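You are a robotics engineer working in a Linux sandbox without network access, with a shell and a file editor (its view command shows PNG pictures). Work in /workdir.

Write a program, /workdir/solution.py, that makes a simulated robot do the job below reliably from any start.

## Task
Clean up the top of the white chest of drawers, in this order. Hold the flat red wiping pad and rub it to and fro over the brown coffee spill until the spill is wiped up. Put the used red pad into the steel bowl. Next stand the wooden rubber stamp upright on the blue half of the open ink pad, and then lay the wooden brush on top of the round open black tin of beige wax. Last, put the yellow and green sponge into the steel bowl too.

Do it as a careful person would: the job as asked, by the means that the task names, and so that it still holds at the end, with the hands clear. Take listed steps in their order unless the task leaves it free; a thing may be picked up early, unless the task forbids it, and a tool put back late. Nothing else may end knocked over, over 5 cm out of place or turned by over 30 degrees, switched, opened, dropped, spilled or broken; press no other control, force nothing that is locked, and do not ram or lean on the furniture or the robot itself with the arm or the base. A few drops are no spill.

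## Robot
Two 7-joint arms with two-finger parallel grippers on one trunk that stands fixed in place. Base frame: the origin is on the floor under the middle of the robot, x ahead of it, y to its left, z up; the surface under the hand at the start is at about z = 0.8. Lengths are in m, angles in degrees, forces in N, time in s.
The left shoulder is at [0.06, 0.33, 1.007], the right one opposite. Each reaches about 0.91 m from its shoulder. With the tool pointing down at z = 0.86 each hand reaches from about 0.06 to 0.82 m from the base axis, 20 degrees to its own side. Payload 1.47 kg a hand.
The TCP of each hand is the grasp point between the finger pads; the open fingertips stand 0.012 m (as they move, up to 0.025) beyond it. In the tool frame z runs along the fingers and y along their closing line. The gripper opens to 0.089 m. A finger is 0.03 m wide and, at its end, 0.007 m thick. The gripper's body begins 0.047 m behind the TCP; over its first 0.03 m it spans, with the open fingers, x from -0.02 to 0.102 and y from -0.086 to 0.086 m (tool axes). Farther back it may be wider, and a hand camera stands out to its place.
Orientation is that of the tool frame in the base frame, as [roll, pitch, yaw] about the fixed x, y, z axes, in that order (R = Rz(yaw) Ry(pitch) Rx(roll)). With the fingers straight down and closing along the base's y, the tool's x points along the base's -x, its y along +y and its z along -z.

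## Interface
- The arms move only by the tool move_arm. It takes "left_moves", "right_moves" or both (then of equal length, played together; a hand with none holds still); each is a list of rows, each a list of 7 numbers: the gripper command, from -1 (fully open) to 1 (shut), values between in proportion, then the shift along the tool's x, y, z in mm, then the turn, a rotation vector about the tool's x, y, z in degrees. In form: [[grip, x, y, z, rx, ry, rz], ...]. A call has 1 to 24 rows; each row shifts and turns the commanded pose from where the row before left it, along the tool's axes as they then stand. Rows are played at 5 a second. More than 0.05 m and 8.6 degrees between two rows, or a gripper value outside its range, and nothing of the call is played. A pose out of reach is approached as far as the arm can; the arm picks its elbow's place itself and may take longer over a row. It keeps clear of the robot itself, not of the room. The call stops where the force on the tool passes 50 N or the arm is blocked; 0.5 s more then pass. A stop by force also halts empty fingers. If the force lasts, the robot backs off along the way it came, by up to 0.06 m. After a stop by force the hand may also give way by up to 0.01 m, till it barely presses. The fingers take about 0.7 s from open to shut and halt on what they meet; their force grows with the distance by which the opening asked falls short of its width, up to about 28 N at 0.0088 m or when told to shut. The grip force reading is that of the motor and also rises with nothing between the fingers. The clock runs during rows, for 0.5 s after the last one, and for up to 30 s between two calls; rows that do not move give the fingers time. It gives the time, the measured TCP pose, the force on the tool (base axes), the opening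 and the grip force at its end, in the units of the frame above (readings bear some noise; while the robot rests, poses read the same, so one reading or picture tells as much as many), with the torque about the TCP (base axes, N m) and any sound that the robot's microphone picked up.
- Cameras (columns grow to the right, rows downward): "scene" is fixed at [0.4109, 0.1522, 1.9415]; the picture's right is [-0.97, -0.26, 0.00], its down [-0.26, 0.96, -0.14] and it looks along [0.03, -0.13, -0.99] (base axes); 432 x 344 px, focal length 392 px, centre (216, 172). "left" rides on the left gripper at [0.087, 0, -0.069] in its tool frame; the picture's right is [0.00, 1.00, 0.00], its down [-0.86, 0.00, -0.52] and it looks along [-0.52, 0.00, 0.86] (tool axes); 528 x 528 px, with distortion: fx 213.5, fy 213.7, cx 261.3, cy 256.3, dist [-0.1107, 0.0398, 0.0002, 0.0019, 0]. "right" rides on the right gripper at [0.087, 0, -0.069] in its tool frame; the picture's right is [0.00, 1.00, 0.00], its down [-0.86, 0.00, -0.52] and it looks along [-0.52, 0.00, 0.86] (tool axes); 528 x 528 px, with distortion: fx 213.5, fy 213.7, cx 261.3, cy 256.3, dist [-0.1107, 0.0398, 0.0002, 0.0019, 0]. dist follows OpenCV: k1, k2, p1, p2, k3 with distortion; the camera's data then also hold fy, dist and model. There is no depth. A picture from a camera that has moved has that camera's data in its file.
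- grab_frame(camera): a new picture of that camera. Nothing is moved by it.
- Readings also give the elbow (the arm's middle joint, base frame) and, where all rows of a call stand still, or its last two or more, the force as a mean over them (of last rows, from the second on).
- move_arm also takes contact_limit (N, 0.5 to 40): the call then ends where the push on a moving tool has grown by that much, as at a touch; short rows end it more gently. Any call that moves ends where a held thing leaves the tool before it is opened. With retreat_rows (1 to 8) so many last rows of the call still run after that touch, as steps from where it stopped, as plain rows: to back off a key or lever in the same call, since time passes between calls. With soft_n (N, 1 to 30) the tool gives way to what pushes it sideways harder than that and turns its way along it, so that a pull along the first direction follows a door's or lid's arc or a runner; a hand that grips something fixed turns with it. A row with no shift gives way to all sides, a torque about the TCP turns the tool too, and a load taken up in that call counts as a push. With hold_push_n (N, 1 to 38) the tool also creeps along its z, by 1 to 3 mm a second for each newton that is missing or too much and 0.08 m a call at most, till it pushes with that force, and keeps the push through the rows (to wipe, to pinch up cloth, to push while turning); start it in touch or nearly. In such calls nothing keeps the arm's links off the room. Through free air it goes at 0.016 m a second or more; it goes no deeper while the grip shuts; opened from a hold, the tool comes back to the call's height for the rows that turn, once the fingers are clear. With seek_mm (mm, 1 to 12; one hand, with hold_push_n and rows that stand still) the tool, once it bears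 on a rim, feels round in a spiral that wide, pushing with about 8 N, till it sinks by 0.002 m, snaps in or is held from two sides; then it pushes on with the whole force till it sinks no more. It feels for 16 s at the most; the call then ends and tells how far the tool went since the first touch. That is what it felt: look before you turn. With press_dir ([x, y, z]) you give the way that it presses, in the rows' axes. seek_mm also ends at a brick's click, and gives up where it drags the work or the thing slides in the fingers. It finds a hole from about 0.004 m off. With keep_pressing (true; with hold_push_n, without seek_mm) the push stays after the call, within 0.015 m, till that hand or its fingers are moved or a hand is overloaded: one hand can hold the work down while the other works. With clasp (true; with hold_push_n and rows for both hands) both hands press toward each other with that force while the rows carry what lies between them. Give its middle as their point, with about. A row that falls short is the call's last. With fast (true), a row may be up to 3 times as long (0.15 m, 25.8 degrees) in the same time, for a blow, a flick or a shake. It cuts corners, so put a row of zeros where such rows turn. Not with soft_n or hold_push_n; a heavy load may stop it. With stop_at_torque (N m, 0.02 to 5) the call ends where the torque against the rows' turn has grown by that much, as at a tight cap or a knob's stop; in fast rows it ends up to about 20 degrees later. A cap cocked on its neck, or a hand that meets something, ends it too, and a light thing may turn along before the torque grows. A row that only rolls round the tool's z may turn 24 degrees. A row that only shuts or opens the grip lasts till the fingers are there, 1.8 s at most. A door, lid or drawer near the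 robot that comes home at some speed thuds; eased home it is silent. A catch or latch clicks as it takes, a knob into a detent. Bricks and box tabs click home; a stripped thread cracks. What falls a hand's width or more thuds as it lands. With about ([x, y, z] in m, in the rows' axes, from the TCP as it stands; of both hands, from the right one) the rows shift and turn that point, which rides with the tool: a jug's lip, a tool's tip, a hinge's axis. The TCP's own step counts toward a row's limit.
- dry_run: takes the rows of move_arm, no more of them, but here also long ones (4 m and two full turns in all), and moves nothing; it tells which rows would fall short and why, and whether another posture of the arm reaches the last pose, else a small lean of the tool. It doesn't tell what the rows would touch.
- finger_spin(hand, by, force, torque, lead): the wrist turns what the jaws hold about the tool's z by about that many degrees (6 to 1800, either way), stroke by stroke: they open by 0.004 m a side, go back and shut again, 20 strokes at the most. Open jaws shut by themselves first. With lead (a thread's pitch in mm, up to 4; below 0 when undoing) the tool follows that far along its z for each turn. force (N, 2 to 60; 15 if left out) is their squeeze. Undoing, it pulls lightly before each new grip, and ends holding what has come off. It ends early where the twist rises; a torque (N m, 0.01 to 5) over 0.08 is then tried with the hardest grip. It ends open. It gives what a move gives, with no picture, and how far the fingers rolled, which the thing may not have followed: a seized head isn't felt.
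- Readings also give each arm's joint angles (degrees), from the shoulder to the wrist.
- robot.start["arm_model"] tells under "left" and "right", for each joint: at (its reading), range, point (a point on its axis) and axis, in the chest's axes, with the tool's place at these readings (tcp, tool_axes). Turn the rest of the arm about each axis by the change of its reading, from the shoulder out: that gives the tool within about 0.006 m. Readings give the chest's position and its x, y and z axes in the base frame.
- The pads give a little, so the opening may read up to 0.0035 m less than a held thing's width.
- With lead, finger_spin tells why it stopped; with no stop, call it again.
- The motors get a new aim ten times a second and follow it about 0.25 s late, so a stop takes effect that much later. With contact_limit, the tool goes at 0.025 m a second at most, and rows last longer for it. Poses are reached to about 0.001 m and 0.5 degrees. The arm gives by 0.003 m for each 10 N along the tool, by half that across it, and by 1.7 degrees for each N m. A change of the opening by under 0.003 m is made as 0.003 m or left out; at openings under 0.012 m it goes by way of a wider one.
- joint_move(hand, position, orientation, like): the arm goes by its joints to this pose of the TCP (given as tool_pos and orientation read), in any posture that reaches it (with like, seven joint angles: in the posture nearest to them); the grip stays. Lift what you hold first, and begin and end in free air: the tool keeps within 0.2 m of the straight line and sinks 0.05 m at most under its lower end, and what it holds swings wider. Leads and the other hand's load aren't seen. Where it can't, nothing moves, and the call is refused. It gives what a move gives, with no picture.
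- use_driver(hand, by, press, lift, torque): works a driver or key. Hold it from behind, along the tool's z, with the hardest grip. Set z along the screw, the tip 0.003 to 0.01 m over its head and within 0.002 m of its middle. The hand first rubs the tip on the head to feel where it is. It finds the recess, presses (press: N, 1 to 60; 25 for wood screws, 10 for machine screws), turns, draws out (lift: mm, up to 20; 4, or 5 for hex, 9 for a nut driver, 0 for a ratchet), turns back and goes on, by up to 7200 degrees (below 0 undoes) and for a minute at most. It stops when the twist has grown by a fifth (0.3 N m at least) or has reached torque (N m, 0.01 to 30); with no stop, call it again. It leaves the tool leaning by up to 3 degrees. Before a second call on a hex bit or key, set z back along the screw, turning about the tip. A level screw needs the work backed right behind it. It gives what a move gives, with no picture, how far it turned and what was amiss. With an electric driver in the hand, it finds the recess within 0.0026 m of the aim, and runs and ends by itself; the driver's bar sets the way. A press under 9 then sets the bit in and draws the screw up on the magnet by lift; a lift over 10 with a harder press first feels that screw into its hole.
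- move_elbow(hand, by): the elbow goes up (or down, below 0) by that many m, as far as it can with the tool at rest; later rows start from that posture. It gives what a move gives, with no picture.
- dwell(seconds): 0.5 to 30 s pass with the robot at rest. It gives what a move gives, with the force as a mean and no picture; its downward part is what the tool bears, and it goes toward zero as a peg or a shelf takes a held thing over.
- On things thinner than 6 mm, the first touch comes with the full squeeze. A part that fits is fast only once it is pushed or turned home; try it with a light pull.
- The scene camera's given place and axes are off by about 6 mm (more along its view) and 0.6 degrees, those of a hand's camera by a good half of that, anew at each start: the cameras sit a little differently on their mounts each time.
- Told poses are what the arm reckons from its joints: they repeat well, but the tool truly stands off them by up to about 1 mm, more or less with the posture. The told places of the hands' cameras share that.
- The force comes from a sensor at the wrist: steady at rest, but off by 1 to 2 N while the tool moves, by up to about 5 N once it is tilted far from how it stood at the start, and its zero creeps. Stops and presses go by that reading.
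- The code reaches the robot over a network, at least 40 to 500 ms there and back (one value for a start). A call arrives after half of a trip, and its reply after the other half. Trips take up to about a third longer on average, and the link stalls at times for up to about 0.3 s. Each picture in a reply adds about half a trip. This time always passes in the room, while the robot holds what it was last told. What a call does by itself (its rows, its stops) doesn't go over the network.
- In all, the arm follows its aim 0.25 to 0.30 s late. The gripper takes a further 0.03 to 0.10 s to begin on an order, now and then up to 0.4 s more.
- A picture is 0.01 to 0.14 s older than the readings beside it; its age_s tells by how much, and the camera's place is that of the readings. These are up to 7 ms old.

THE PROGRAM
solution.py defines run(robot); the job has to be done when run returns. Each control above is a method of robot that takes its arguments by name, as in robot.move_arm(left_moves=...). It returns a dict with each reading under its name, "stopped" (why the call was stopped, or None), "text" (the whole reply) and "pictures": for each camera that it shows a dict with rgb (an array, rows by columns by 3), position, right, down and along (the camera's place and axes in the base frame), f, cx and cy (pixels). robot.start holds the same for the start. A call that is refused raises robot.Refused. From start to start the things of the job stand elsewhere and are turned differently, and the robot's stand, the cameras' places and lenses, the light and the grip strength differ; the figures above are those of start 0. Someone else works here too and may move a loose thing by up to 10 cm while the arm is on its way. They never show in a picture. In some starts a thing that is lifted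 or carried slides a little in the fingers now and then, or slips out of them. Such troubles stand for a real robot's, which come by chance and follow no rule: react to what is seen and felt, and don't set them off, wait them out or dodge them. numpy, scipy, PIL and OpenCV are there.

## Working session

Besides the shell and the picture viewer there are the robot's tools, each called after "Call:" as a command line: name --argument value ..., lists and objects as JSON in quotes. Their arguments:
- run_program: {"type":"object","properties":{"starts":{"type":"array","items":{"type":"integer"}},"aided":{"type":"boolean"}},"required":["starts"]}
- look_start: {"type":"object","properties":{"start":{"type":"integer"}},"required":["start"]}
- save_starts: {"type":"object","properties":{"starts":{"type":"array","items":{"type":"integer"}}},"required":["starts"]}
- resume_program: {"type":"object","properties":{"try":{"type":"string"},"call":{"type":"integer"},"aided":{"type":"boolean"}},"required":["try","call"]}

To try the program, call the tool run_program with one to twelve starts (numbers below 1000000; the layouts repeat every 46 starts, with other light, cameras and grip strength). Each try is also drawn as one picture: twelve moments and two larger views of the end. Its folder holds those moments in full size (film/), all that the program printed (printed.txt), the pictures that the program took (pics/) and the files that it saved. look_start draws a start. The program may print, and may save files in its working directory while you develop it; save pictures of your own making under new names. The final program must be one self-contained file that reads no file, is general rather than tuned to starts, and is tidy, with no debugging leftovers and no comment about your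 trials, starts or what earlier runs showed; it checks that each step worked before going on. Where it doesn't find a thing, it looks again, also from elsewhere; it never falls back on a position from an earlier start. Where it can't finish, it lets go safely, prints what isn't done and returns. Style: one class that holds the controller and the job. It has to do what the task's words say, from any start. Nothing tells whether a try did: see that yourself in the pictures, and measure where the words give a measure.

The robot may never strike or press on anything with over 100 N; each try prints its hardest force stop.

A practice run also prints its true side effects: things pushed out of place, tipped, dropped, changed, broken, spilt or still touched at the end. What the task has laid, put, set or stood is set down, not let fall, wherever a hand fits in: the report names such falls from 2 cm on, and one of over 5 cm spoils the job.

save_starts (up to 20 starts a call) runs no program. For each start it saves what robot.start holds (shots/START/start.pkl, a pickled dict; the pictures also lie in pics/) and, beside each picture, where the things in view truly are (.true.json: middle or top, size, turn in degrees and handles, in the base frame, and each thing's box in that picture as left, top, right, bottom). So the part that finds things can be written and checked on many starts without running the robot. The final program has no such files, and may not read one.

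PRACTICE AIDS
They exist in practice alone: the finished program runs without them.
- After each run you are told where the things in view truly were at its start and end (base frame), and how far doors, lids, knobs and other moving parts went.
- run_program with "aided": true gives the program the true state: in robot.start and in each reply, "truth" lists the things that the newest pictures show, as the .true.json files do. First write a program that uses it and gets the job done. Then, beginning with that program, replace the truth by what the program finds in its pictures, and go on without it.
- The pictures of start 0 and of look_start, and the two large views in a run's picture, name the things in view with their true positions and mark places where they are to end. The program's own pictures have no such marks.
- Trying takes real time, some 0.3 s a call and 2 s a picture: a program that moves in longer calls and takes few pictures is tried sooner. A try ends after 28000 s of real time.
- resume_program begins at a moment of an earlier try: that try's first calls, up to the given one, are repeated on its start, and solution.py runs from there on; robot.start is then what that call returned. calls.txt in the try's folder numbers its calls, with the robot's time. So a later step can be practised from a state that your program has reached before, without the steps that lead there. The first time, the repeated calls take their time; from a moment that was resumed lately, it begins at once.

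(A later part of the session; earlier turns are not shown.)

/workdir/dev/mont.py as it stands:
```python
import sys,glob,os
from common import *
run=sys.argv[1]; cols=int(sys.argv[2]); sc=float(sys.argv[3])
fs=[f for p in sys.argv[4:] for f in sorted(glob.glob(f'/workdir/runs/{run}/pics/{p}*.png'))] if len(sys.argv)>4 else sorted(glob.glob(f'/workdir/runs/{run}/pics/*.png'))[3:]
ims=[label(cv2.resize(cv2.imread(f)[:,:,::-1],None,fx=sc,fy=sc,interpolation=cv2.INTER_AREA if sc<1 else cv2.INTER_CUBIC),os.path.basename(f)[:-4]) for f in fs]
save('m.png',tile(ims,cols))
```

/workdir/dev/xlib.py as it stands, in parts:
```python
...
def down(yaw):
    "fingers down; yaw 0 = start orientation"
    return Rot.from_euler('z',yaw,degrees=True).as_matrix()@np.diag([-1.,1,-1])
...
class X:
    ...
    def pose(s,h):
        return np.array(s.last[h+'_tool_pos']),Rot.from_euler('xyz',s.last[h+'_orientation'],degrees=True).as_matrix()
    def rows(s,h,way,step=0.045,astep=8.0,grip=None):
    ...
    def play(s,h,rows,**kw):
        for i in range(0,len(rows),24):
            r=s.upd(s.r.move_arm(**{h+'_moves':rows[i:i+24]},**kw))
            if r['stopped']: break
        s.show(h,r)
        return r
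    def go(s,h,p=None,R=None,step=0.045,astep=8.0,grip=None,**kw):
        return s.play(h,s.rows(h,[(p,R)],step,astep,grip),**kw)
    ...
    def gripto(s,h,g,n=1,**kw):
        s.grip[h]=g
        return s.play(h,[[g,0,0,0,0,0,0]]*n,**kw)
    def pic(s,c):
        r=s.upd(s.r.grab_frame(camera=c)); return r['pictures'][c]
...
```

Call:
run_program --starts '[0]' --aided true

```text
start 0: the program ran to its end; ended at 71 s after 49 calls; force stops 0; side effects: scouring pad was laid on the spill, not wiped over it; picture: runs/007_start0/film.png
truly, at the start (base frame, m): scouring pad middle [0.431, -0.134, 0.805], turned 123.0 degrees; steel bowl middle [0.693, -0.281, 0.848], turned 95.0 degrees; rubber stamp middle [0.434, 0.168, 0.839], turned 62.0 degrees; ink pad middle [0.603, 0.147, 0.807], turned -173.0 degrees; pale wax brush middle [0.613, -0.071, 0.818], turned 113.0 degrees; open tin of shoe wax middle [0.789, 0.064, 0.809], turned 11.0 degrees; sponge middle [0.604, 0.326, 0.816]; proofer spray trigger middle [0.43, -0.301, 0.98], turned to -0.0 degrees (shut 0.0, open 20.0); proofer spray middle [0.43, -0.332, 0.912], turned -90.0 degrees
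truly, at the end (base frame, m): scouring pad middle [0.429, -0.108, 0.804]; steel bowl middle [0.693, -0.281, 0.848], turned 95.0 degrees; rubber stamp middle [0.434, 0.168, 0.839], turned 62.0 degrees; ink pad middle [0.603, 0.147, 0.807], turned -173.0 degrees; pale wax brush middle [0.613, -0.071, 0.818], turned 113.0 degrees; open tin of shoe wax middle [0.789, 0.064, 0.809], turned 11.0 degrees; sponge middle [0.604, 0.326, 0.816], turned -25.0 degrees; dial middle [0.71, 0.35, 0.848], turned to 0.0 degrees (shut 0.0, open 355.0); proofer spray trigger middle [0.43, -0.301, 0.98], turned to -0.0 degrees (shut 0.0, open 20.0); kitchen timer middle [0.71, 0.35, 0.817], turned -90.0 degrees; proofer spray middle [0.43, -0.332, 0.912], turned -90.0 degrees; ink pad lid middle [0.611, 0.074, 0.802], turned to 180.0 degrees (shut 0.0, open 180.0); measuring jug middle [0.635, 0.49, 0.872], turned 0.0 degrees; job card middle [0.43, 0.35, 0.801], turned -85.0 degrees; top left supply chest drawer middle [0.521, 0.376, 0.68], slid to 0.0 (shut 0.0, open 0.393); shoe dryer cord middle [0.798, 0.598, 0.899]
truly, parts that move: proofer spray trigger turns from 0 (shut) to 20 (open) degrees: -0 at the start, -0 to -0 on the way, -0 at the end; dial turns from 0 (shut) to 355 (open) degrees: 0 at the start, 0 to 0 on the way, 0 at the end; ink pad lid turns from 0 (shut) to 180 (open) degrees: 180 at the start, 180 to 180 on the way, 180 at the end; top left supply chest drawer slides from 0 (shut) to 393 (open) mm: 0 at the start, 0 to 0 on the way, 0 at the end; top right supply chest drawer slides from 0 (shut) to 393 (open) mm: 0 at the start, 0 to 0 on the way, 0 at the end; second right supply chest drawer slides from 0 (shut) to 393 (open) mm: 0 at the start, 0 to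 0 on the way, 0 at the end
.2511, 0.9901] [-179.8, -0.5, -160.1] F [0.5, 0.2, 0.1] T [-0.02, 0.05, -0.01] gap 0.0 gf 22.4 q [147.5, -50.8, -107.0, 69.1, -47.9, 91.3, -169.0] stop None []
t=48.7 right [0.6937, -0.2816, 0.8706] [179.9, 0.1, -160.2] F [-0.2, 0.0, 0.0] T [0.01, -0.02, 0.0] gap 0.0 gf 22.6 q [144.0, -59.0, -112.2, 76.9, -54.0, 78.4, -168.9] stop None []
{'name': 'scouring pad', 'centre': [0.429, -0.108, 0.804], 'corners': [[0.483, -0.179, 0.808], [0.473, -0.031, 0.808], [0.376, -0.038, 0.808], [0.385, -0.185, 0.808]], 'top_z': 0.808}
t=50.4 right [0.6937, -0.2813, 0.8707] [179.9, 0.1, -160.2] F [-0.3, 0.1, -0.1] T [-0.01, -0.04, 0.01] gap 0.0887 gf 0.1 q [144.0, -59.0, -112.2, 76.9, -54.1, 78.4, -168.8] stop None []
{'name': 'scouring pad', 'centre': [0.429, -0.108, 0.804], 'corners': [[0.483, -0.179, 0.808], [0.473, -0.031, 0.808], [0.376, -0.038, 0.808], [0.385, -0.185, 0.808]], 'top_z': 0.808}
t=51.9 right [0.6722, -0.2811, 0.9793] [-180.0, 0.2, -159.8] F [0.0, -0.4, -0.4] T [0.06, 0.0, 0.0] gap 0.0887 gf 0.0 q [142.2, -50.2, -106.7, 73.3, -47.4, 88.2, -171.4] stop None []
{'name': 'scouring pad', 'centre': [0.429, -0.108, 0.804], 'corners': [[0.483, -0.179, 0.808], [0.473, -0.031, 0.808], [0.376, -0.038, 0.808], [0.385, -0.185, 0.808]], 'top_z': 0.808}
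t=54.8 right [0.4502, -0.1501, 1.0502] [-179.9, 0.0, -179.7] F [-0.2, -0.3, 0.0] T [0.04, -0.03, -0.01] gap 0.0887 gf 0.0 q [105.5, -30.5, -64.5, 112.2, -27.6, 83.0, -132.1] stop None []
t=59.7 left [0.5005, 0.2507, 1.0007] [179.9, 0.1, -89.9] F [-0.2, 0.1, -0.2] T [0.0, -0.03, 0.0] gap 0.0887 gf 0.0 q [132.9, -94.0, -49.8, 109.4, -79.0, 129.2, -25.1] stop None []
t=62.8 left [0.4996, 0.2496, 0.9992] [-179.9, 0.1, 0.0] F [0.0, -0.3, -0.1] T [0.06, 0.0, -0.01] gap 0.0 gf 22.7 q [128.3, -88.4, -54.5, 110.1, -74.5, 122.5, 63.5] stop None []
t=65.4 left [0.7503, 0.2487, 0.9509] [179.2, -65.2, 0.8] F [-0.2, -0.4, -1.2] T [0.05, -0.19, 0.06] gap 0.0 gf 22.7 q [121.1, -94.9, -84.3, 114.4, -149.3, 62.4, 67.0] stop None []
t=69.6 left [0.8215, 0.249, 0.9517] [179.2, -65.3, 0.8] F [-1.4, -0.1, -1.0] T [0.05, -0.23, 0.08] gap 0.0 gf 22.7 q [131.8, -94.4, -84.0, 95.7, -147.7, 55.3, 62.5] stop stopped in row 16 (left hand): the force on the tool changed by as much as was asked; the commanded pose now lies on the row's line, as far along as the tool got []
t=71.1 left [0.7003, 0.2496, 0.9698] [179.0, -65.4, 0.9] F [0.2, -0.5, -1.3] T [0.05, -0.17, 0.07] gap 0.0 gf 22.9 q [114.2, -92.3, -82.7, 125.6, -146.6, 66.2, 69.7] stop None []
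```

```bash
cd /workdir/dev; grep -vE '^\{' ../runs/007_start0/printed.txt | sed 's/ T \[[^]]*\]//' | cut -c1-230 | head -24; python3 mont.py 007_start0 5 0.6 00[1-9] 01 02
```

```text
t=2.5 left [0.45, 0.2691, 1.0189] [-179.7, 0.7, 109.8] F [-0.4, 0.1, -0.1] gap 0.0887 gf 0.0 q [143.8, -107.3, -31.4, 115.1, -80.6, 149.0, -175.4] stop None []
t=4.6 right [0.4313, -0.1353, 0.9491] [-179.9, -0.3, -147.2] F [0.3, -0.3, 0.3] gap 0.0887 gf 0.0 q [82.3, -13.4, -51.6, 128.6, -12.2, 60.7, -175.3] stop None []
t=6.1 right [0.4314, -0.1335, 0.8322] [179.7, 0.1, -147.0] F [0.1, 0.0, 0.0] gap 0.0887 gf 0.1 q [131.4, -13.8, -103.6, 137.3, -20.2, 41.1, -170.1] stop None []
t=7.8 right [0.4317, -0.133, 0.8195] [179.8, 0.3, -147.0] F [0.4, 0.7, 1.7] gap 0.0887 gf 0.5 q [132.9, -19.2, -105.5, 137.2, -28.6, 40.8, -164.1] stop stopped in row 5 (right hand): the force on the tool changed by as much as was
t=8.9 right [0.4315, -0.1329, 0.819] [179.8, 0.2, -147.0] F [0.6, 0.4, 2.6] gap 0.0887 gf 0.1 q [133.1, -19.2, -105.7, 137.2, -28.6, 40.8, -164.1] stop None []
t=15.4 right [0.431, -0.1339, 0.8301] [179.7, 0.4, -147.1] F [-0.5, -0.6, 2.7] gap 0.0 gf 6.4 q [128.5, -18.1, -100.9, 137.3, -26.6, 41.9, -165.5] stop None []
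t=16.5 right [0.4313, -0.134, 0.8644] [179.7, 0.5, -147.2] F [-0.2, -0.1, 0.1] gap 0.0 gf 22.8 q [116.7, -23.1, -86.9, 135.2, -30.5, 49.8, -162.2] stop stopped in row 3 (right hand): the held thing left the tool; the commanded pos
t=18.8 right [0.4999, -0.0802, 0.9002] [-180.0, 0.0, 180.0] F [0.1, 0.0, 0.3] gap 0.0 gf 22.1 q [148.8, -25.1, -112.6, 113.7, -27.1, 59.1, -131.1] stop None []
t=22.9 right [0.5002, -0.0795, 0.8244] [179.9, -0.1, 180.0] F [-0.1, 0.2, 0.6] gap 0.0 gf 22.4 q [156.1, -31.9, -122.1, 117.2, -35.5, 50.4, -125.9] stop stopped in row 9 (right hand): the force on the tool changed by as much as wa
t=24.4 right [0.5001, -0.0793, 0.8243] [-180.0, 0.0, -179.9] F [-3.2, -2.7, 8.9] gap 0.0 gf 22.7 q [156.2, -32.0, -122.1, 117.1, -35.6, 50.5, -125.8] stop None []
t=27.0 right [0.5002, -0.0976, 0.8244] [179.5, 0.0, -179.9] F [-0.4, 2.6, 5.3] gap 0.0 gf 23.0 q [150.5, -32.4, -118.5, 119.3, -37.2, 50.1, -126.6] stop None []
t=30.2 right [0.4998, -0.1012, 0.8244] [-180.0, 0.1, 179.9] F [0.8, 2.5, 4.8] gap 0.0 gf 22.7 q [147.6, -34.9, -115.2, 119.2, -41.0, 52.2, -124.0] stop None []
t=34.0 right [0.4994, -0.0995, 0.8243] [-180.0, 0.1, -180.0] F [0.2, 2.9, 4.9] gap 0.0 gf 22.3 q [145.7, -38.4, -111.9, 118.6, -45.0, 54.6, -121.4] stop None []
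t=37.5 right [0.5002, -0.0999, 0.8245] [-179.9, -0.1, 180.0] F [-0.2, 2.3, 5.1] gap 0.0 gf 22.9 q [144.2, -41.4, -109.5, 117.9, -48.0, 57.0, -119.7] stop None []
t=40.3 right [0.5008, -0.1013, 0.9779] [-179.8, 0.0, 180.0] F [-0.1, 0.1, -0.1] gap 0.0 gf 22.8 q [133.7, -32.7, -91.2, 107.4, -34.2, 74.9, -127.7] stop None []
t=42.6 right [0.673, -0.2511, 0.9901] [-179.8, -0.5, -160.1] F [0.5, 0.2, 0.1] gap 0.0 gf 22.4 q [147.5, -50.8, -107.0, 69.1, -47.9, 91.3, -169.0] stop None []
t=48.7 right [0.6937, -0.2816, 0.8706] [179.9, 0.1, -160.2] F [-0.2, 0.0, 0.0] gap 0.0 gf 22.6 q [144.0, -59.0, -112.2, 76.9, -54.0, 78.4, -168.9] stop None []
t=50.4 right [0.6937, -0.2813, 0.8707] [179.9, 0.1, -160.2] F [-0.3, 0.1, -0.1] gap 0.0887 gf 0.1 q [144.0, -59.0, -112.2, 76.9, -54.1, 78.4, -168.8] stop None []
t=51.9 right [0.6722, -0.2811, 0.9793] [-180.0, 0.2, -159.8] F [0.0, -0.4, -0.4] gap 0.0887 gf 0.0 q [142.2, -50.2, -106.7, 73.3, -47.4, 88.2, -171.4] stop None []
t=54.8 right [0.4502, -0.1501, 1.0502] [-179.9, 0.0, -179.7] F [-0.2, -0.3, 0.0] gap 0.0887 gf 0.0 q [105.5, -30.5, -64.5, 112.2, -27.6, 83.0, -132.1] stop None []
t=59.7 left [0.5005, 0.2507, 1.0007] [179.9, 0.1, -89.9] F [-0.2, 0.1, -0.2] gap 0.0887 gf 0.0 q [132.9, -94.0, -49.8, 109.4, -79.0, 129.2, -25.1] stop None []
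t=62.8 left [0.4996, 0.2496, 0.9992] [-179.9, 0.1, 0.0] F [0.0, -0.3, -0.1] gap 0.0 gf 22.7 q [128.3, -88.4, -54.5, 110.1, -74.5, 122.5, 63.5] stop None []
t=65.4 left [0.7503, 0.2487, 0.9509] [179.2, -65.2, 0.8] F [-0.2, -0.4, -1.2] gap 0.0 gf 22.7 q [121.1, -94.9, -84.3, 114.4, -149.3, 62.4, 67.0] stop None []
t=69.6 left [0.8215, 0.249, 0.9517] [179.2, -65.3, 0.8] F [-1.4, -0.1, -1.0] gap 0.0 gf 22.7 q [131.8, -94.4, -84.0, 95.7, -147.7, 55.3, 62.5] stop stopped in row 16 (left hand): the force on the tool changed by as much as was ask
```

View /workdir/view/m.png

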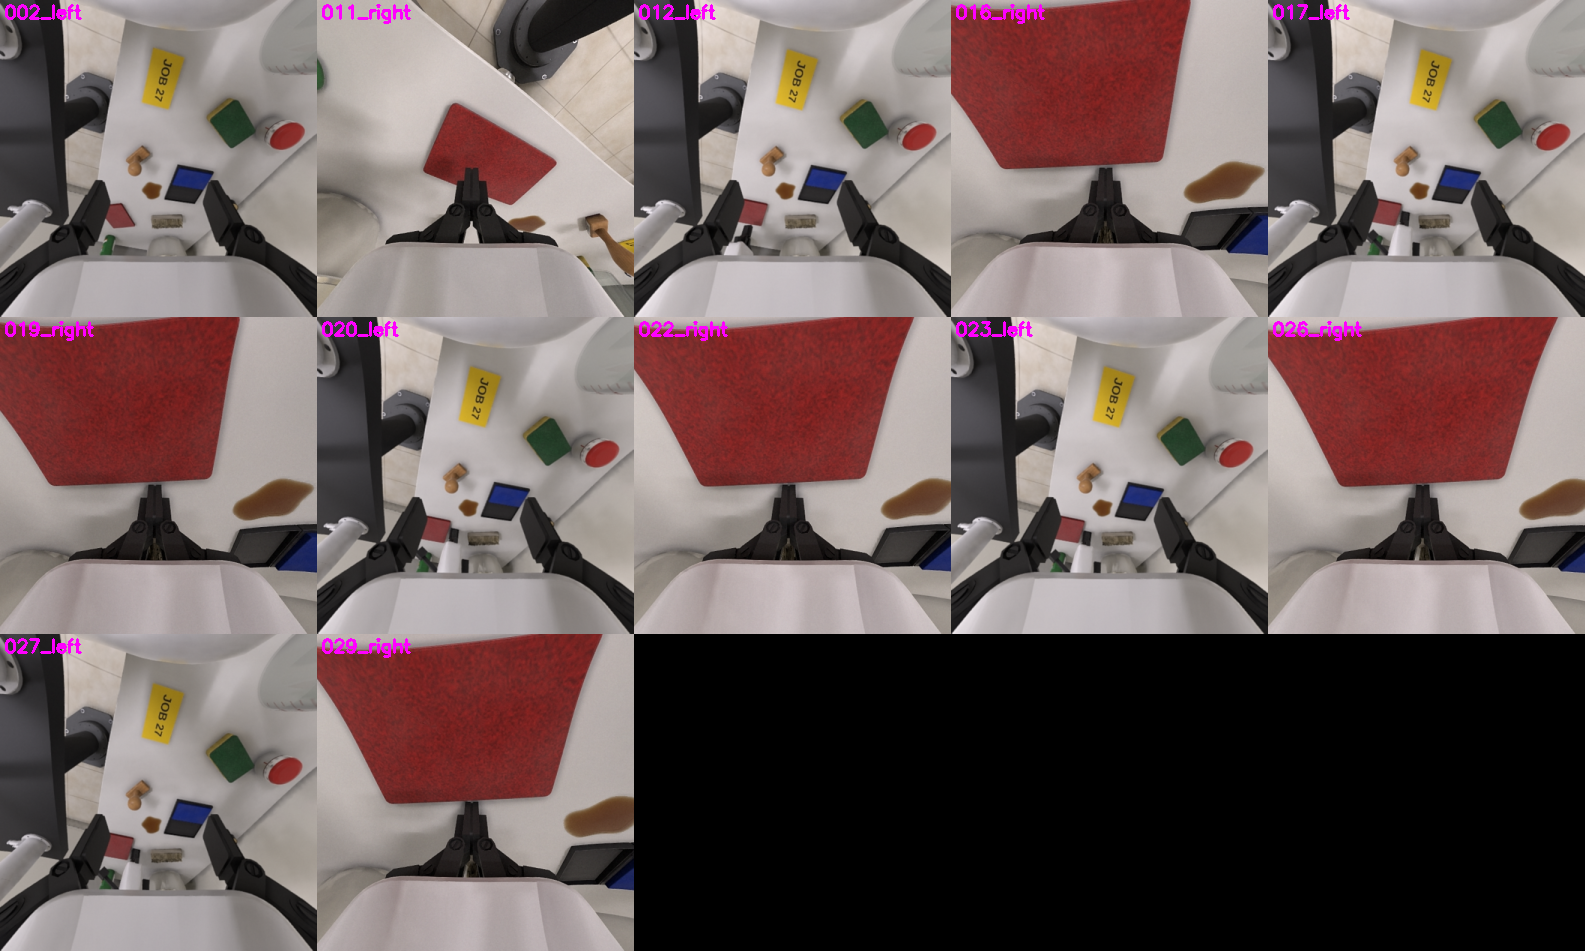

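```bash
cd /workdir/dev; cat >> xlib.py <<'E'
    def ang(s,h):
        p,R=s.pose(h); yaw,pitch,roll=Rot.from_matrix(R@np.diag([1.,-1,-1])).as_euler('ZYX',degrees=True)
        return np.array([s.unwrap(h,p,yaw),-pitch,roll])
    def unwrap(s,h,p,yaw):
        b=math.degrees(math.atan2(p[1]-(0.33 if h=='left' else -0.33),p[0]-0.06))
        return (yaw-b+180)%360-180+b
    def to(s,h,p,a=None,step=0.045,astep=8.0,grip=None,**kw):
        p0,_=s.pose(h); a0=s.ang(h); p=p0 if p is None else np.array(p,float)
        a=a0.copy() if a is None else np.array(list(a)+[0]*(3-len(a)),float); a[0]=s.unwrap(h,p,a[0])
        n=max(1,math.ceil(np.linalg.norm(p-p0)/step),math.ceil(np.linalg.norm(a-a0)/astep))
        way=[(p0+(p-p0)*k/n,ori(*(a0+(a-a0)*k/n))) for k in range(1,n+1)]
        return s.play(h,s.rows(h,way,0.0499,8.55,grip),**kw)
def ori(yaw,tilt=0,roll=0):
    return Rot.from_euler('ZYX',[yaw,-tilt,roll],degrees=True).as_matrix()@np.diag([1.,-1,-1])
E
cat > e5.py <<'E'
def run(robot):
    x=X(robot)
    x.show=lambda h,r:None
    x.go('left',[0.36,0.30,1.15],down(0))
    trials=[(0,4,0.0),(3,4,0),(5,4,0),(3,7,0),(5,7,0),(3,2.5,0),(3,4,0.01),(3,4,-0.015),(4,5,0),(4,5,0)]
    for roll,push,side in trials:
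        x.pic('right')
        pad,yaw0=x.pad()
        u=np.array([math.cos(math.radians(yaw0)),math.sin(math.radians(yaw0)),0])
        if u@(np.array([0.43,-0.14,0.8])-pad)>0: u=-u
        yaw=(yaw0+90+60)%180-60
        R=ori(yaw); sgn=np.sign(R[:,1]@u)
        if (ori(yaw,0,roll)[:,1]*sgn)[2]>0: roll=-roll
        c=pad+u*(0.075+0.005-0.0445)+side*R[:,0]
        c=c-0.012*ori(yaw,0,roll)[:,2]*[1,1,0]
        x.to('right',[c[0],c[1],0.90],(yaw,0,roll),grip=-1)
        x.to('right',[c[0],c[1],0.830],(yaw,0,roll))
        r=x.to('right',[c[0],c[1],0.805],step=0.005,contact_limit=min(push,3))
        r=x.gripto('right',-1,2,hold_push_n=push); z0=r['right_tool_pos'][2]; f0=r['right_ft_force'][2]
        t0=r['t']
        r=x.gripto('right',1,3,hold_push_n=push); a=(r['right_finger_gap'],r['right_grasp_force'],r['right_tool_pos'][2],r['right_ft_force'][2],round(r['t']-t0,1))
        x.pic('right')
        print((roll,push,side),z0,f0,a,x.truth['scouring pad']['top_z'],r['right_joint angles'])
        x.gripto('right',-1)
        x.to('right',[c[0],c[1],0.90])
E
cat xlib.py e5.py > ../solution.py
```

```text
(no output)
```

Call:
run_program --starts '[0]' --aided true

```text
start 0: the program ran to its end; ended at 134 s after 91 calls; force stops 0; side effects: none; picture: runs/008_start0/film.png
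truly, at the start (base frame, m): scouring pad middle [0.431, -0.134, 0.805], turned 123.0 degrees; steel bowl middle [0.693, -0.281, 0.848], turned 95.0 degrees; rubber stamp middle [0.434, 0.168, 0.839], turned 62.0 degrees; ink pad middle [0.603, 0.147, 0.807], turned -173.0 degrees; pale wax brush middle [0.613, -0.071, 0.818], turned 113.0 degrees; open tin of shoe wax middle [0.789, 0.064, 0.809], turned 11.0 degrees; sponge middle [0.604, 0.326, 0.816]; proofer spray trigger middle [0.43, -0.301, 0.98], turned to -0.0 degrees (shut 0.0, open 20.0); proofer spray middle [0.43, -0.332, 0.912], turned -90.0 degrees
truly, at the end (base frame, m): scouring pad middle [0.454, -0.159, 0.804]; steel bowl middle [0.693, -0.281, 0.848], turned 95.0 degrees; rubber stamp middle [0.434, 0.168, 0.839], turned 62.0 degrees; ink pad middle [0.603, 0.147, 0.807], turned -173.0 degrees; pale wax brush middle [0.613, -0.071, 0.818], turned 113.0 degrees; open tin of shoe wax middle [0.789, 0.064, 0.809], turned 11.0 degrees; sponge middle [0.604, 0.326, 0.816], turned -25.0 degrees; proofer spray trigger middle [0.43, -0.301, 0.98], turned to -0.0 degrees (shut 0.0, open 20.0); top right supply chest drawer middle [0.521, -0.137, 0.68], slid to 0.0 (shut 0.0, open 0.393); proofer spray middle [0.43, -0.332, 0.912], turned -90.0 degrees; ink pad lid middle [0.611, 0.074, 0.802], turned to 180.0 degrees (shut 0.0, open 180.0); job card middle [0.43, 0.35, 0.801], turned -85.0 degrees; second right supply chest drawer middle [0.52, -0.137, 0.515], slid to 0.0 (shut 0.0, open 0.393); navy shoelace middle [0.473, 0.527, 0.802]; measuring jug middle [0.635, 0.49, 0.872], turned 0.0 degrees
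truly, parts that move: proofer spray trigger turns from 0 (shut) to 20 (open) degrees: -0 at the start, -0 to -0 on the way, -0 at the end; top right supply chest drawer slides from 0 (shut) to 393 (open) mm: 0 at the start, 0 to 0 on the way, 0 at the end; ink pad lid turns from 0 (shut) to 180 (open) degrees: 180 at the start, 180 to 180 on the way, 180 at the end; second right supply chest drawer slides from 0 (shut) to 393 (open) mm: 0 at the start, 0 to 0 on the way, 0 at the end
(0, 4, 0.0) 0.8168 3.5 (0.0064, 20.5, 0.8305, 4.8, 3.4) 0.842 [34.6, 3.0, -2.0, 138.5, -0.3, 38.3, 0.2]
(3, 4, 0) 0.8151 4.2 (0.0067, 16.6, 0.83, 5.1, 3.1) 0.844 [27.7, 5.0, -7.3, 135.9, 5.6, 39.9, -18.0]
(-5, 4, 0) 0.8164 5.5 (0.0075, 12.7, 0.8301, 4.2, 6.1) 0.844 [32.4, 3.0, 2.3, 138.6, -8.7, 38.8, 6.2]
(3, 7, 0) 0.8145 6.2 (0.0067, 17.2, 0.8292, 7.7, 3.3) 0.843 [24.7, 5.7, -5.0, 135.3, 5.9, 39.5, -19.7]
(-5, 7, 0) 0.8156 7.5 (0.0084, 14.3, 0.828, 15.3, 2.3) 0.841 [30.6, 3.7, 4.9, 138.3, -9.5, 37.9, 7.9]
(3, 2.5, 0) 0.8155 2.3 (0.0064, 18.7, 0.8309, 3.7, 3.3) 0.845 [23.0, 5.9, -2.6, 134.5, 5.3, 40.5, -19.8]
(-3, 4, 0.01) 0.8149 4.5 (0.0072, 14.4, 0.8303, 4.2, 6.1) 0.846 [28.4, 5.0, 5.5, 136.1, -5.4, 39.1, 0.9]
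(3, 4, -0.015) 0.8151 4.1 (0.0072, 16.9, 0.83, 4.4, 3.2) 0.837 [20.6, 3.8, -2.2, 137.4, 4.6, 39.7, -19.5]
(-4, 5, 0) 0.8156 3.8 (0.0064, 21.5, 0.83, 4.7, 3.9) 0.844 [27.2, 6.1, 9.1, 134.5, -8.0, 40.4, 16.2]
(-4, 5, 0) 0.8155 6.4 (0.0067, 16.8, 0.8294, 5.7, 3.3) 0.843 [25.8, 5.8, 8.6, 135.1, -8.6, 40.1, 15.4]
```

```bash
cd /workdir/dev; python3 mont.py $(ls ../runs | tail -1) 5 0.6
```

```text
(no output)
```

View /workdir/view/m.png

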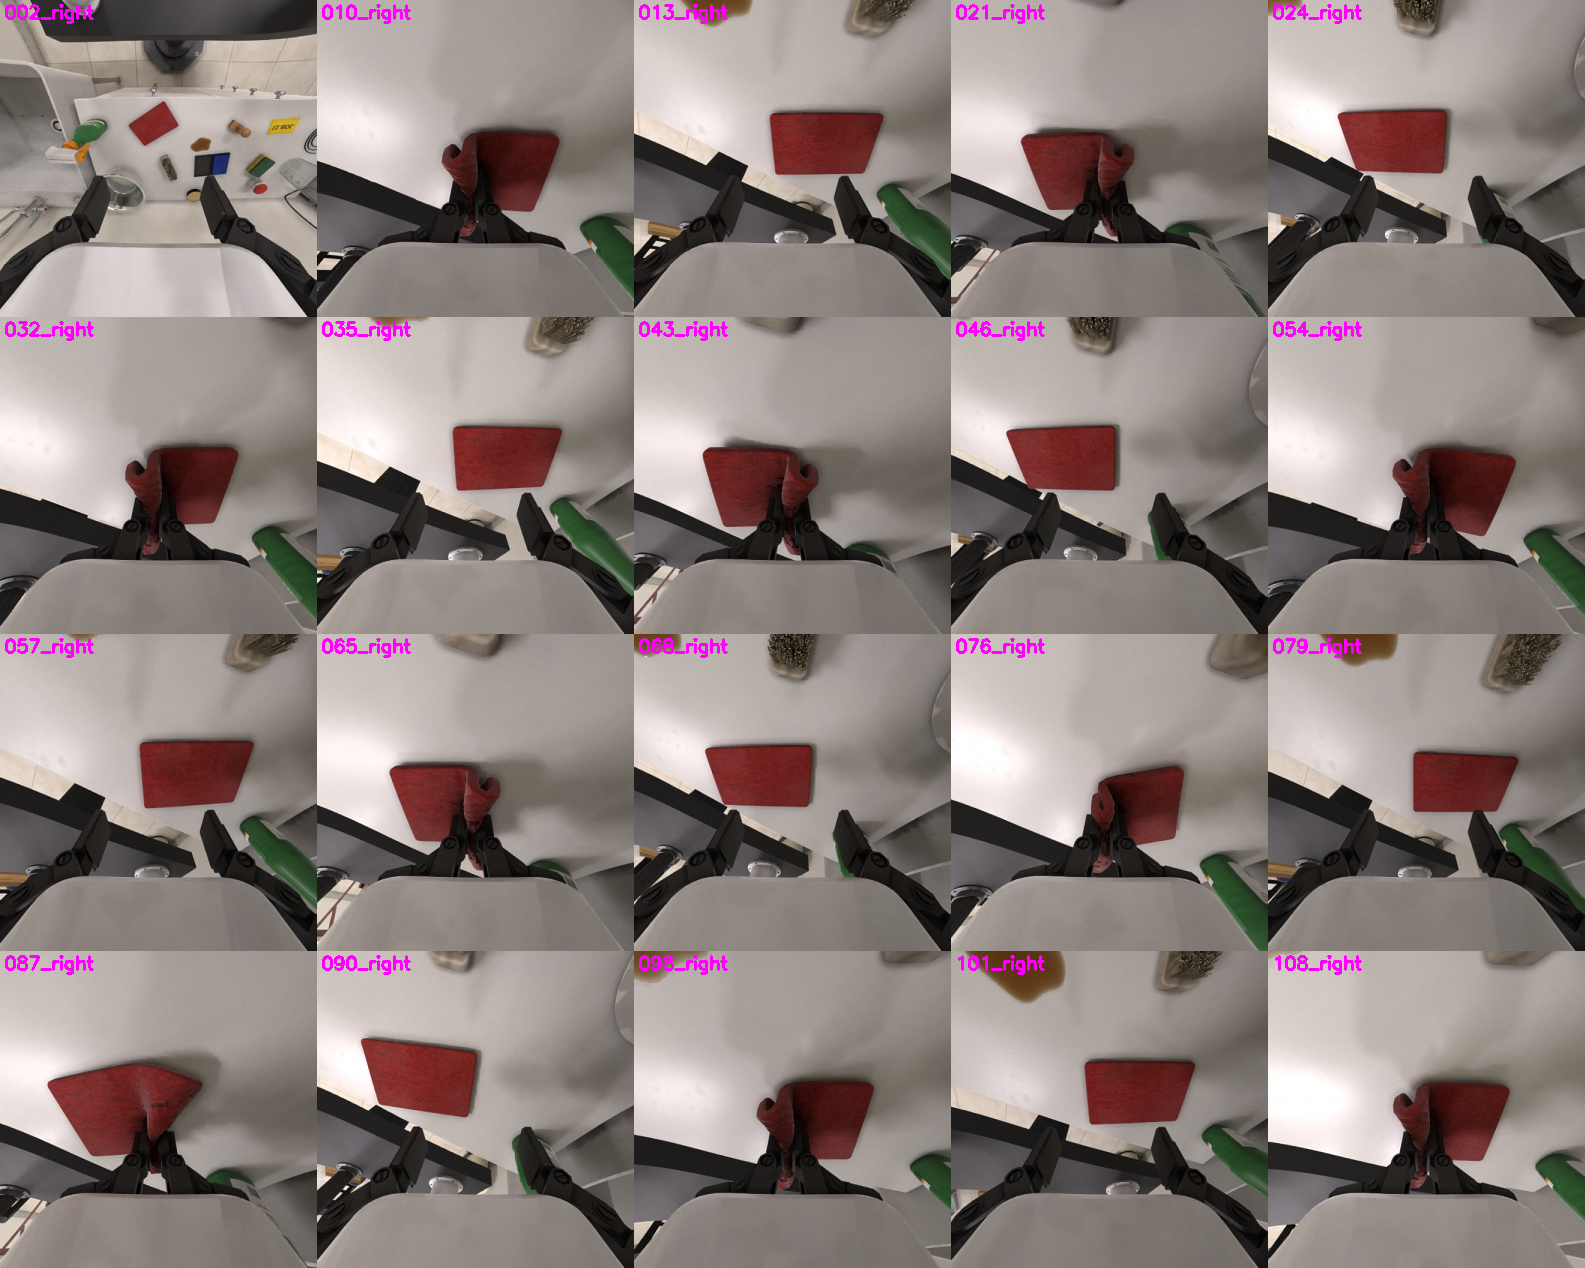

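```bash
cd /workdir/dev; cat > e6.py <<'E'
def pinch(x,roll=3,push=4,side=0):
    pad,yaw0=x.pad()
    u=np.array([math.cos(math.radians(yaw0)),math.sin(math.radians(yaw0)),0])
    if u[1]>0: u=-u
    yaw=(yaw0+90+60)%180-60
    R=ori(yaw); sgn=np.sign(R[:,1]@u)
    if (ori(yaw,0,roll)[:,1]*sgn)[2]>0: roll=-roll
    c=pad+u*(0.075+0.005-0.0445)+side*R[:,0]
    c=c-0.012*ori(yaw,0,roll)[:,2]*[1,1,0]
    x.to('right',[c[0],c[1]+0.05,1.08],(yaw,0,roll),grip=-1)
    x.to('right',[c[0],c[1],0.90],(yaw,0,roll),grip=-1)
    x.to('right',[c[0],c[1],0.830],(yaw,0,roll))
    r=x.to('right',[c[0],c[1],0.805],step=0.005,contact_limit=min(push,3))
    r=x.gripto('right',-1,2,hold_push_n=push)
    r=x.gripto('right',1,3,hold_push_n=push)
    return c
def run(robot):
    x=X(robot)
    T=dict(x.truth)
    x.to('left',[0.42,0.24,1.1],(-60,0))
    x.to('left',[0.42,0.24,0.98],(-70,55))
    x.pic('left')
    c=pinch(x)
    x.to('right',[c[0],c[1],0.92],step=0.015)
    x.pic('right'); x.pic('left'); print(x.truth['scouring pad'])
    S=np.array([0.49,0.0,0])
    x.to('right',S+[0,-0.07,0.92],(0,))
    x.to('right',S+[0,-0.07,0.89],(0,))
    x.pic('right'); x.pic('left'); print(x.truth['scouring pad'])
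    x.to('right',S+[0,-0.13,0.84],step=0.01)
    r=x.gripto('right',1,2,hold_push_n=6)
    x.pic('right'); x.pic('left'); print(x.truth['scouring pad'])
    R=ori(0)
    for k,d in enumerate([-0.05,-0.05,-0.02,-0.02,0.0,0.0]):
        p,_=x.pose('right')
        x.play('right',x.rows('right',[([S[0],S[1]+d,p[2]],R),([S[0],S[1]-0.13,p[2]],R)],step=0.02),hold_push_n=6)
        x.pic('right'); x.pic('left'); print(x.truth['scouring pad'])
    p,_=x.pose('right')
    x.to('right',[p[0],p[1],1.0],step=0.02)
    x.pic('right'); x.pic('left'); print(x.truth['scouring pad'])
    b=np.array(T['steel bowl']['centre'])
    x.to('right',[b[0],b[1]+0.02,1.0],(0,))
    x.pic('right'); x.pic('left')
    x.to('right',[b[0],b[1]+0.02,0.90],(0,))
    x.to('right',[b[0],b[1]-0.02,0.86],(0,),step=0.01,contact_limit=3)
    x.pic('right'); print(x.truth['scouring pad'])
    x.gripto('right',-0.5)
    x.pic('right'); print(x.truth['scouring pad'])
    x.to('right',[b[0]-0.02,b[1],0.98],(0,))
    x.pic('right'); print(x.truth['scouring pad'])
    x.to('right',[b[0]-0.05,b[1],1.0],(0,31),grip=-1)
    x.pic('right'); print(x.truth['scouring pad'])
E
cat xlib.py e6.py > ../solution.py
```

```text
(no output)
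```

Call:
run_program --starts '[0]' --aided true

```text
start 0: the program ran to its end; ended at 66 s after 53 calls; force stops 0; side effects: scouring pad was dropped, not set down; scouring pad was let fall 10 cm into its place; picture: runs/009_start0/film.png
truly, at the start (base frame, m): scouring pad middle [0.431, -0.134, 0.805], turned 123.0 degrees; steel bowl middle [0.693, -0.281, 0.848], turned 95.0 degrees; rubber stamp middle [0.434, 0.168, 0.839], turned 62.0 degrees; ink pad middle [0.603, 0.147, 0.807], turned -173.0 degrees; pale wax brush middle [0.613, -0.071, 0.818], turned 113.0 degrees; open tin of shoe wax middle [0.789, 0.064, 0.809], turned 11.0 degrees; sponge middle [0.604, 0.326, 0.816]; proofer spray trigger middle [0.43, -0.301, 0.98], turned to -0.0 degrees (shut 0.0, open 20.0); proofer spray middle [0.43, -0.332, 0.912], turned -90.0 degrees
truly, at the end (base frame, m): scouring pad middle [0.685, -0.259, 0.857]; steel bowl middle [0.693, -0.281, 0.848], turned 95.0 degrees; rubber stamp middle [0.434, 0.168, 0.839], turned 62.0 degrees; ink pad middle [0.603, 0.147, 0.807], turned -173.0 degrees; pale wax brush middle [0.613, -0.071, 0.818], turned 113.0 degrees; open tin of shoe wax middle [0.789, 0.064, 0.809], turned 11.0 degrees; sponge middle [0.604, 0.326, 0.816], turned -25.0 degrees; job card middle [0.43, 0.35, 0.801], turned -85.0 degrees; proofer spray trigger middle [0.43, -0.301, 0.98], turned to -0.0 degrees (shut 0.0, open 20.0); proofer spray middle [0.43, -0.332, 0.912], turned -90.0 degrees; plug middle [0.782, -0.49, 0.873], turned -90.0 degrees; ink pad lid middle [0.611, 0.074, 0.802], turned to 180.0 degrees (shut 0.0, open 180.0); dial middle [0.71, 0.35, 0.848], turned to 0.0 degrees (shut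 0.0, open 355.0); navy shoelace middle [0.473, 0.527, 0.802]; measuring jug middle [0.635, 0.49, 0.872], turned 0.0 degrees; kitchen timer middle [0.71, 0.35, 0.817], turned -90.0 degrees
truly, parts that move: proofer spray trigger turns from 0 (shut) to 20 (open) degrees: -0 at the start, -0 to -0 on the way, -0 at the end; ink pad lid turns from 0 (shut) to 180 (open) degrees: 180 at the start, 180 to 180 on the way, 180 at the end; dial turns from 0 (shut) to 355 (open) degrees: 0 at the start, 0 to 0 on the way, 0 at the end; top left supply chest drawer slides from 0 (shut) to 393 (open) mm: 0 at the start, 0 to 0 on the way, 0 at the end; top right supply chest drawer slides from 0 (shut) to 393 (open) mm: 0 at the start, 0 to 0 on the way, 0 at the end; second right supply chest drawer slides from 0 (shut) to 393 (open) mm: 0 at the start, 0 to 0 on the way, 0 at the end
op_z': 0.844}
t=49.6 right [0.4896, -0.1303, 0.83] [179.9, -0.1, 0.1] F [0.2, 2.1, 4.6] T [0.19, -0.03, -0.01] gap 0.0064 gf 19.4 q [26.9, 12.2, -1.9, 126.4, 0.5, 41.3, 24.5] stop None []
{'name': 'scouring pad', 'centre': [0.489, -0.111, 0.815], 'corners': [[0.529, -0.153, 0.813], [0.537, -0.055, 0.805], [0.441, -0.054, 0.805], [0.447, -0.148, 0.822]], 'top_z': 0.844}
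t=52.7 right [0.4903, -0.1333, 0.9966] [179.5, 0.2, -0.3] F [0.0, -0.1, -0.2] T [0.01, 0.01, 0.01] gap 0.0064 gf 19.0 q [26.3, 0.0, -1.6, 112.0, -0.4, 68.5, 25.3] stop None []
{'name': 'scouring pad', 'centre': [0.489, -0.131, 0.961], 'corners': [[0.536, -0.12, 0.896], [0.439, -0.115, 0.899], [0.446, -0.148, 0.979], [0.531, -0.154, 0.979]], 'top_z': 1.01}
t=55.1 right [0.6926, -0.2606, 0.9997] [-179.8, 0.2, -0.3] F [0.1, 0.0, -0.1] T [0.01, 0.02, -0.01] gap 0.0064 gf 19.0 q [10.8, 35.3, -7.6, 62.7, 4.6, 82.4, 4.2] stop None []
t=57.0 right [0.6932, -0.262, 0.9002] [179.7, -0.1, 0.2] F [-0.1, -0.4, 0.5] T [0.04, 0.01, 0.0] gap 0.0064 gf 18.4 q [11.4, 36.4, -7.2, 77.2, 4.3, 66.5, 3.6] stop None []
t=59.9 right [0.6936, -0.3008, 0.8602] [-179.8, 0.0, 0.3] F [0.3, -0.2, 0.2] T [0.06, 0.04, 0.01] gap 0.0064 gf 18.8 q [7.9, 38.1, -7.2, 81.3, 5.4, 61.0, -0.7] stop None []
{'name': 'scouring pad', 'centre': [0.693, -0.286, 0.834], 'corners': [[0.734, -0.322, 0.852], [0.741, -0.237, 0.812], [0.644, -0.235, 0.812], [0.649, -0.316, 0.852]], 'top_z': 0.873}
t=61.4 right [0.6934, -0.3013, 0.8599] [-179.8, 0.0, 0.2] F [0.2, -0.5, 0.2] T [0.03, 0.02, 0.0] gap 0.0664 gf 0.7 q [7.8, 38.1, -7.2, 81.3, 5.4, 61.0, -0.7] stop None []
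{'name': 'scouring pad', 'centre': [0.693, -0.282, 0.844], 'corners': [[0.741, -0.34, 0.851], [0.739, -0.225, 0.811], [0.643, -0.228, 0.811], [0.647, -0.341, 0.852]], 'top_z': 0.875}
t=63.7 right [0.6729, -0.2802, 0.9793] [179.7, 0.0, -0.3] F [0.1, -0.2, 0.0] T [0.03, 0.02, 0.0] gap 0.0664 gf 0.0 q [10.1, 29.2, -7.4, 75.6, 3.4, 75.5, 3.0] stop None []
{'name': 'scouring pad', 'centre': [0.673, -0.263, 0.959], 'corners': [[0.721, -0.318, 0.969], [0.718, -0.22, 0.907], [0.622, -0.22, 0.912], [0.626, -0.318, 0.972]], 'top_z': 0.994}
t=66.2 right [0.6439, -0.2812, 1.001] [-179.8, -30.8, 0.0] F [-0.1, 0.2, 0.2] T [0.01, -0.05, -0.01] gap 0.0884 gf 0.1 q [13.7, 2.6, -8.6, 120.6, -4.8, 26.2, 8.9] stop None []
{'name': 'scouring pad', 'centre': [0.685, -0.259, 0.857], 'corners': [[0.754, -0.306, 0.827], [0.71, -0.183, 0.896], [0.618, -0.216, 0.896], [0.662, -0.338, 0.827]], 'top_z': 0.901}
```

```bash
cd /workdir/dev; R=$(ls ../runs | tail -1); python3 mont.py $R 6 0.6;  sed 's/ T \[[^]]*\]//; s/stop stopped in row/STOP/' ../runs/$R/printed.txt | cut -c1-200 | head -42
```

```text
t=3.6 left [0.42, 0.2403, 1.0993] [179.9, 0.1, -59.8] F [-0.1, -0.1, 0.1] gap 0.0887 gf 0.0 q [31.4, -21.1, -13.8, 115.5, -5.0, 85.2, -41.0] stop None []
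t=5.9 left [0.4198, 0.2394, 0.9803] [179.8, -55.2, -70.4] F [-0.3, -0.3, -0.6] gap 0.0887 gf 0.1 q [48.5, -48.1, -56.0, 156.6, 23.0, 38.1, -89.8] stop None []
t=10.7 right [0.4509, -0.1136, 1.0801] [-176.8, 0.0, 33.0] F [-0.2, 0.0, 0.2] gap 0.0887 gf 0.0 q [36.6, -6.1, -8.8, 105.0, 2.3, 81.2, -5.4] stop None []
t=12.4 right [0.4512, -0.166, 0.8996] [-176.9, 0.0, 33.0] F [-0.2, -0.2, 0.0] gap 0.0887 gf 0.1 q [32.7, -3.2, -11.2, 132.2, 3.1, 51.7, -13.5] stop None []
t=13.6 right [0.4498, -0.1637, 0.8304] [-177.4, 0.0, 33.1] F [0.1, 0.0, -0.1] gap 0.0887 gf 0.1 q [32.6, 4.4, -10.5, 136.7, 5.3, 39.6, -15.0] stop None []
t=15.5 right [0.4517, -0.1641, 0.8154] [-177.2, 0.0, 33.0] F [-0.1, -0.2, 2.2] gap 0.0887 gf 0.0 q [32.2, 6.7, -10.2, 136.9, 6.5, 37.2, -16.1] STOP 6 (right hand): the force on the tool changed by as 
t=16.6 right [0.4512, -0.1642, 0.8149] [-177.2, -0.1, 32.9] F [-0.2, -0.1, 3.7] gap 0.0887 gf 0.3 q [32.2, 6.7, -10.2, 137.0, 6.5, 37.0, -16.0] stop None []
t=19.9 right [0.4512, -0.1635, 0.8297] [-177.0, -0.2, 33.1] F [-1.1, 2.0, 4.8] gap 0.0064 gf 18.8 q [32.1, 4.7, -10.1, 136.5, 6.0, 39.5, -15.8] stop None []
t=22.0 right [0.4503, -0.1661, 0.9192] [-177.3, 0.0, 33.2] F [0.1, 0.1, -0.3] gap 0.0064 gf 19.0 q [31.5, -5.2, -9.7, 130.8, 2.1, 54.8, -12.6] stop None []
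{'name': 'scouring pad', 'centre': [0.447, -0.162, 0.884], 'corners': [[0.496, -0.157, 0.912], [0.475, -0.12, 0.822], [0.394, -0.173, 0.824], [0.424, -0.204, 0.911]], 'top_z': 0.933}
t=24.1 right [0.4909, -0.0694, 0.9196] [179.9, 0.0, -0.1] F [0.1, -0.2, -0.3] gap 0.0064 gf 18.2 q [36.0, 9.2, -5.0, 113.8, 0.8, 57.1, 30.7] stop None []
t=25.0 right [0.49, -0.0697, 0.8912] [180.0, -0.1, 0.0] F [0.1, -0.6, 1.5] gap 0.0064 gf 18.8 q [35.7, 11.0, -4.8, 116.4, 1.1, 52.5, 30.4] stop None []
{'name': 'scouring pad', 'centre': [0.489, -0.064, 0.859], 'corners': [[0.531, -0.09, 0.875], [0.537, -0.046, 0.83], [0.439, -0.045, 0.821], [0.446, -0.087, 0.874]], 'top_z': 0.905}
t=27.8 right [0.4897, -0.1296, 0.8392] [180.0, -0.1, 0.0] F [0.1, 0.3, 0.4] gap 0.0064 gf 19.3 q [31.6, 11.2, -6.7, 126.0, 1.9, 42.8, 23.6] stop None []
t=28.8 right [0.49, -0.1301, 0.8343] [180.0, 0.0, 0.0] F [0.0, -0.6, 1.5] gap 0.0064 gf 18.6 q [31.5, 11.8, -6.7, 126.2, 2.0, 42.1, 23.5] stop None []
{'name': 'scouring pad', 'centre': [0.489, -0.112, 0.817], 'corners': [[0.53, -0.152, 0.818], [0.538, -0.058, 0.804], [0.441, -0.057, 0.804], [0.448, -0.148, 0.827]], 'top_z': 0.848}
t=31.8 right [0.49, -0.126, 0.8301] [-179.6, -0.3, 0.3] F [0.0, 2.1, 4.4] gap 0.0064 gf 19.0 q [30.8, 12.4, -5.6, 126.3, 2.2, 41.0, 23.4] stop None []
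{'name': 'scouring pad', 'centre': [0.489, -0.107, 0.815], 'corners': [[0.53, -0.148, 0.814], [0.537, -0.05, 0.804], [0.44, -0.051, 0.804], [0.448, -0.145, 0.823]], 'top_z': 0.844}
t=34.5 right [0.4903, -0.1298, 0.8297] [-179.9, 0.1, 0.0] F [-0.4, 2.5, 5.0] gap 0.0064 gf 18.9 q [30.0, 12.4, -5.2, 126.2, 1.9, 41.5, 23.5] stop None []
{'name': 'scouring pad', 'centre': [0.489, -0.111, 0.815], 'corners': [[0.53, -0.152, 0.813], [0.536, -0.054, 0.806], [0.44, -0.055, 0.805], [0.448, -0.148, 0.823]], 'top_z': 0.844}
t=38.1 right [0.4899, -0.1296, 0.8295] [-179.8, -0.1, -0.2] F [0.5, 2.9, 5.3] gap 0.0064 gf 19.1 q [29.2, 12.2, -4.4, 126.5, 1.6, 41.1, 23.9] stop None []
{'name': 'scouring pad', 'centre': [0.489, -0.11, 0.815], 'corners': [[0.53, -0.152, 0.813], [0.537, -0.053, 0.805], [0.441, -0.053, 0.805], [0.447, -0.148, 0.822]], 'top_z': 0.844}
t=41.6 right [0.4901, -0.1301, 0.8299] [179.9, 0.1, 0.1] F [-0.1, 2.5, 4.6] gap 0.0064 gf 19.3 q [28.5, 12.4, -3.6, 126.1, 1.1, 41.7, 24.0] stop None []
{'name': 'scouring pad', 'centre': [0.489, -0.111, 0.815], 'corners': [[0.53, -0.152, 0.813], [0.536, -0.053, 0.805], [0.44, -0.055, 0.804], [0.447, -0.148, 0.823]], 'top_z': 0.844}
t=45.6 right [0.4901, -0.1298, 0.8296] [180.0, -0.1, 0.0] F [0.5, 2.9, 5.5] gap 0.0064 gf 19.1 q [27.7, 12.3, -2.8, 126.4, 0.8, 41.3, 24.4] stop None []
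{'name': 'scouring pad', 'centre': [0.489, -0.111, 0.815], 'corners': [[0.53, -0.152, 0.813], [0.537, -0.054, 0.805], [0.441, -0.054, 0.805], [0.447, -0.148, 0.822]], 'top_z': 0.844}
t=49.6 right [0.4896, -0.1303, 0.83] [179.9, -0.1, 0.1] F [0.2, 2.1, 4.6] gap 0.0064 gf 19.4 q [26.9, 12.2, -1.9, 126.4, 0.5, 41.3, 24.5] stop None []
{'name': 'scouring pad', 'centre': [0.489, -0.111, 0.815], 'corners': [[0.529, -0.153, 0.813], [0.537, -0.055, 0.805], [0.441, -0.054, 0.805], [0.447, -0.148, 0.822]], 'top_z': 0.844}
t=52.7 right [0.4903, -0.1333, 0.9966] [179.5, 0.2, -0.3] F [0.0, -0.1, -0.2] gap 0.0064 gf 19.0 q [26.3, 0.0, -1.6, 112.0, -0.4, 68.5, 25.3] stop None []
{'name': 'scouring pad', 'centre': [0.489, -0.131, 0.961], 'corners': [[0.536, -0.12, 0.896], [0.439, -0.115, 0.899], [0.446, -0.148, 0.979], [0.531, -0.154, 0.979]], 'top_z': 1.01}
t=55.1 right [0.6926, -0.2606, 0.9997] [-179.8, 0.2, -0.3] F [0.1, 0.0, -0.1] gap 0.0064 gf 19.0 q [10.8, 35.3, -7.6, 62.7, 4.6, 82.4, 4.2] stop None []
t=57.0 right [0.6932, -0.262, 0.9002] [179.7, -0.1, 0.2] F [-0.1, -0.4, 0.5] gap 0.0064 gf 18.4 q [11.4, 36.4, -7.2, 77.2, 4.3, 66.5, 3.6] stop None []
t=59.9 right [0.6936, -0.3008, 0.8602] [-179.8, 0.0, 0.3] F [0.3, -0.2, 0.2] gap 0.0064 gf 18.8 q [7.9, 38.1, -7.2, 81.3, 5.4, 61.0, -0.7] stop None []
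{'name': 'scouring pad', 'centre': [0.693, -0.286, 0.834], 'corners': [[0.734, -0.322, 0.852], [0.741, -0.237, 0.812], [0.644, -0.235, 0.812], [0.649, -0.316, 0.852]], 'top_z': 0.873}
t=61.4 right [0.6934, -0.3013, 0.8599] [-179.8, 0.0, 0.2] F [0.2, -0.5, 0.2] gap 0.0664 gf 0.7 q [7.8, 38.1, -7.2, 81.3, 5.4, 61.0, -0.7] stop None []
{'name': 'scouring pad', 'centre': [0.693, -0.282, 0.844], 'corners': [[0.741, -0.34, 0.851], [0.739, -0.225, 0.811], [0.643, -0.228, 0.811], [0.647, -0.341, 0.852]], 'top_z': 0.875}
t=63.7 right [0.6729, -0.2802, 0.9793] [179.7, 0.0, -0.3] F [0.1, -0.2, 0.0] gap 0.0664 gf 0.0 q [10.1, 29.2, -7.4, 75.6, 3.4, 75.5, 3.0] stop None []
{'name': 'scouring pad', 'centre': [0.673, -0.263, 0.959], 'corners': [[0.721, -0.318, 0.969], [0.718, -0.22, 0.907], [0.622, -0.22, 0.912], [0.626, -0.318, 0.972]], 'top_z': 0.994}
t=66.2 right [0.6439, -0.2812, 1.001] [-179.8, -30.8, 0.0] F [-0.1, 0.2, 0.2] gap 0.0884 gf 0.1 q [13.7, 2.6, -8.6, 120.6, -4.8, 26.2, 8.9] stop None []
{'name': 'scouring pad', 'centre': [0.685, -0.259, 0.857], 'corners': [[0.754, -0.306, 0.827], [0.71, -0.183, 0.896], [0.618, -0.216, 0.896], [0.662, -0.338, 0.827]], 'top_z': 0.901}
```

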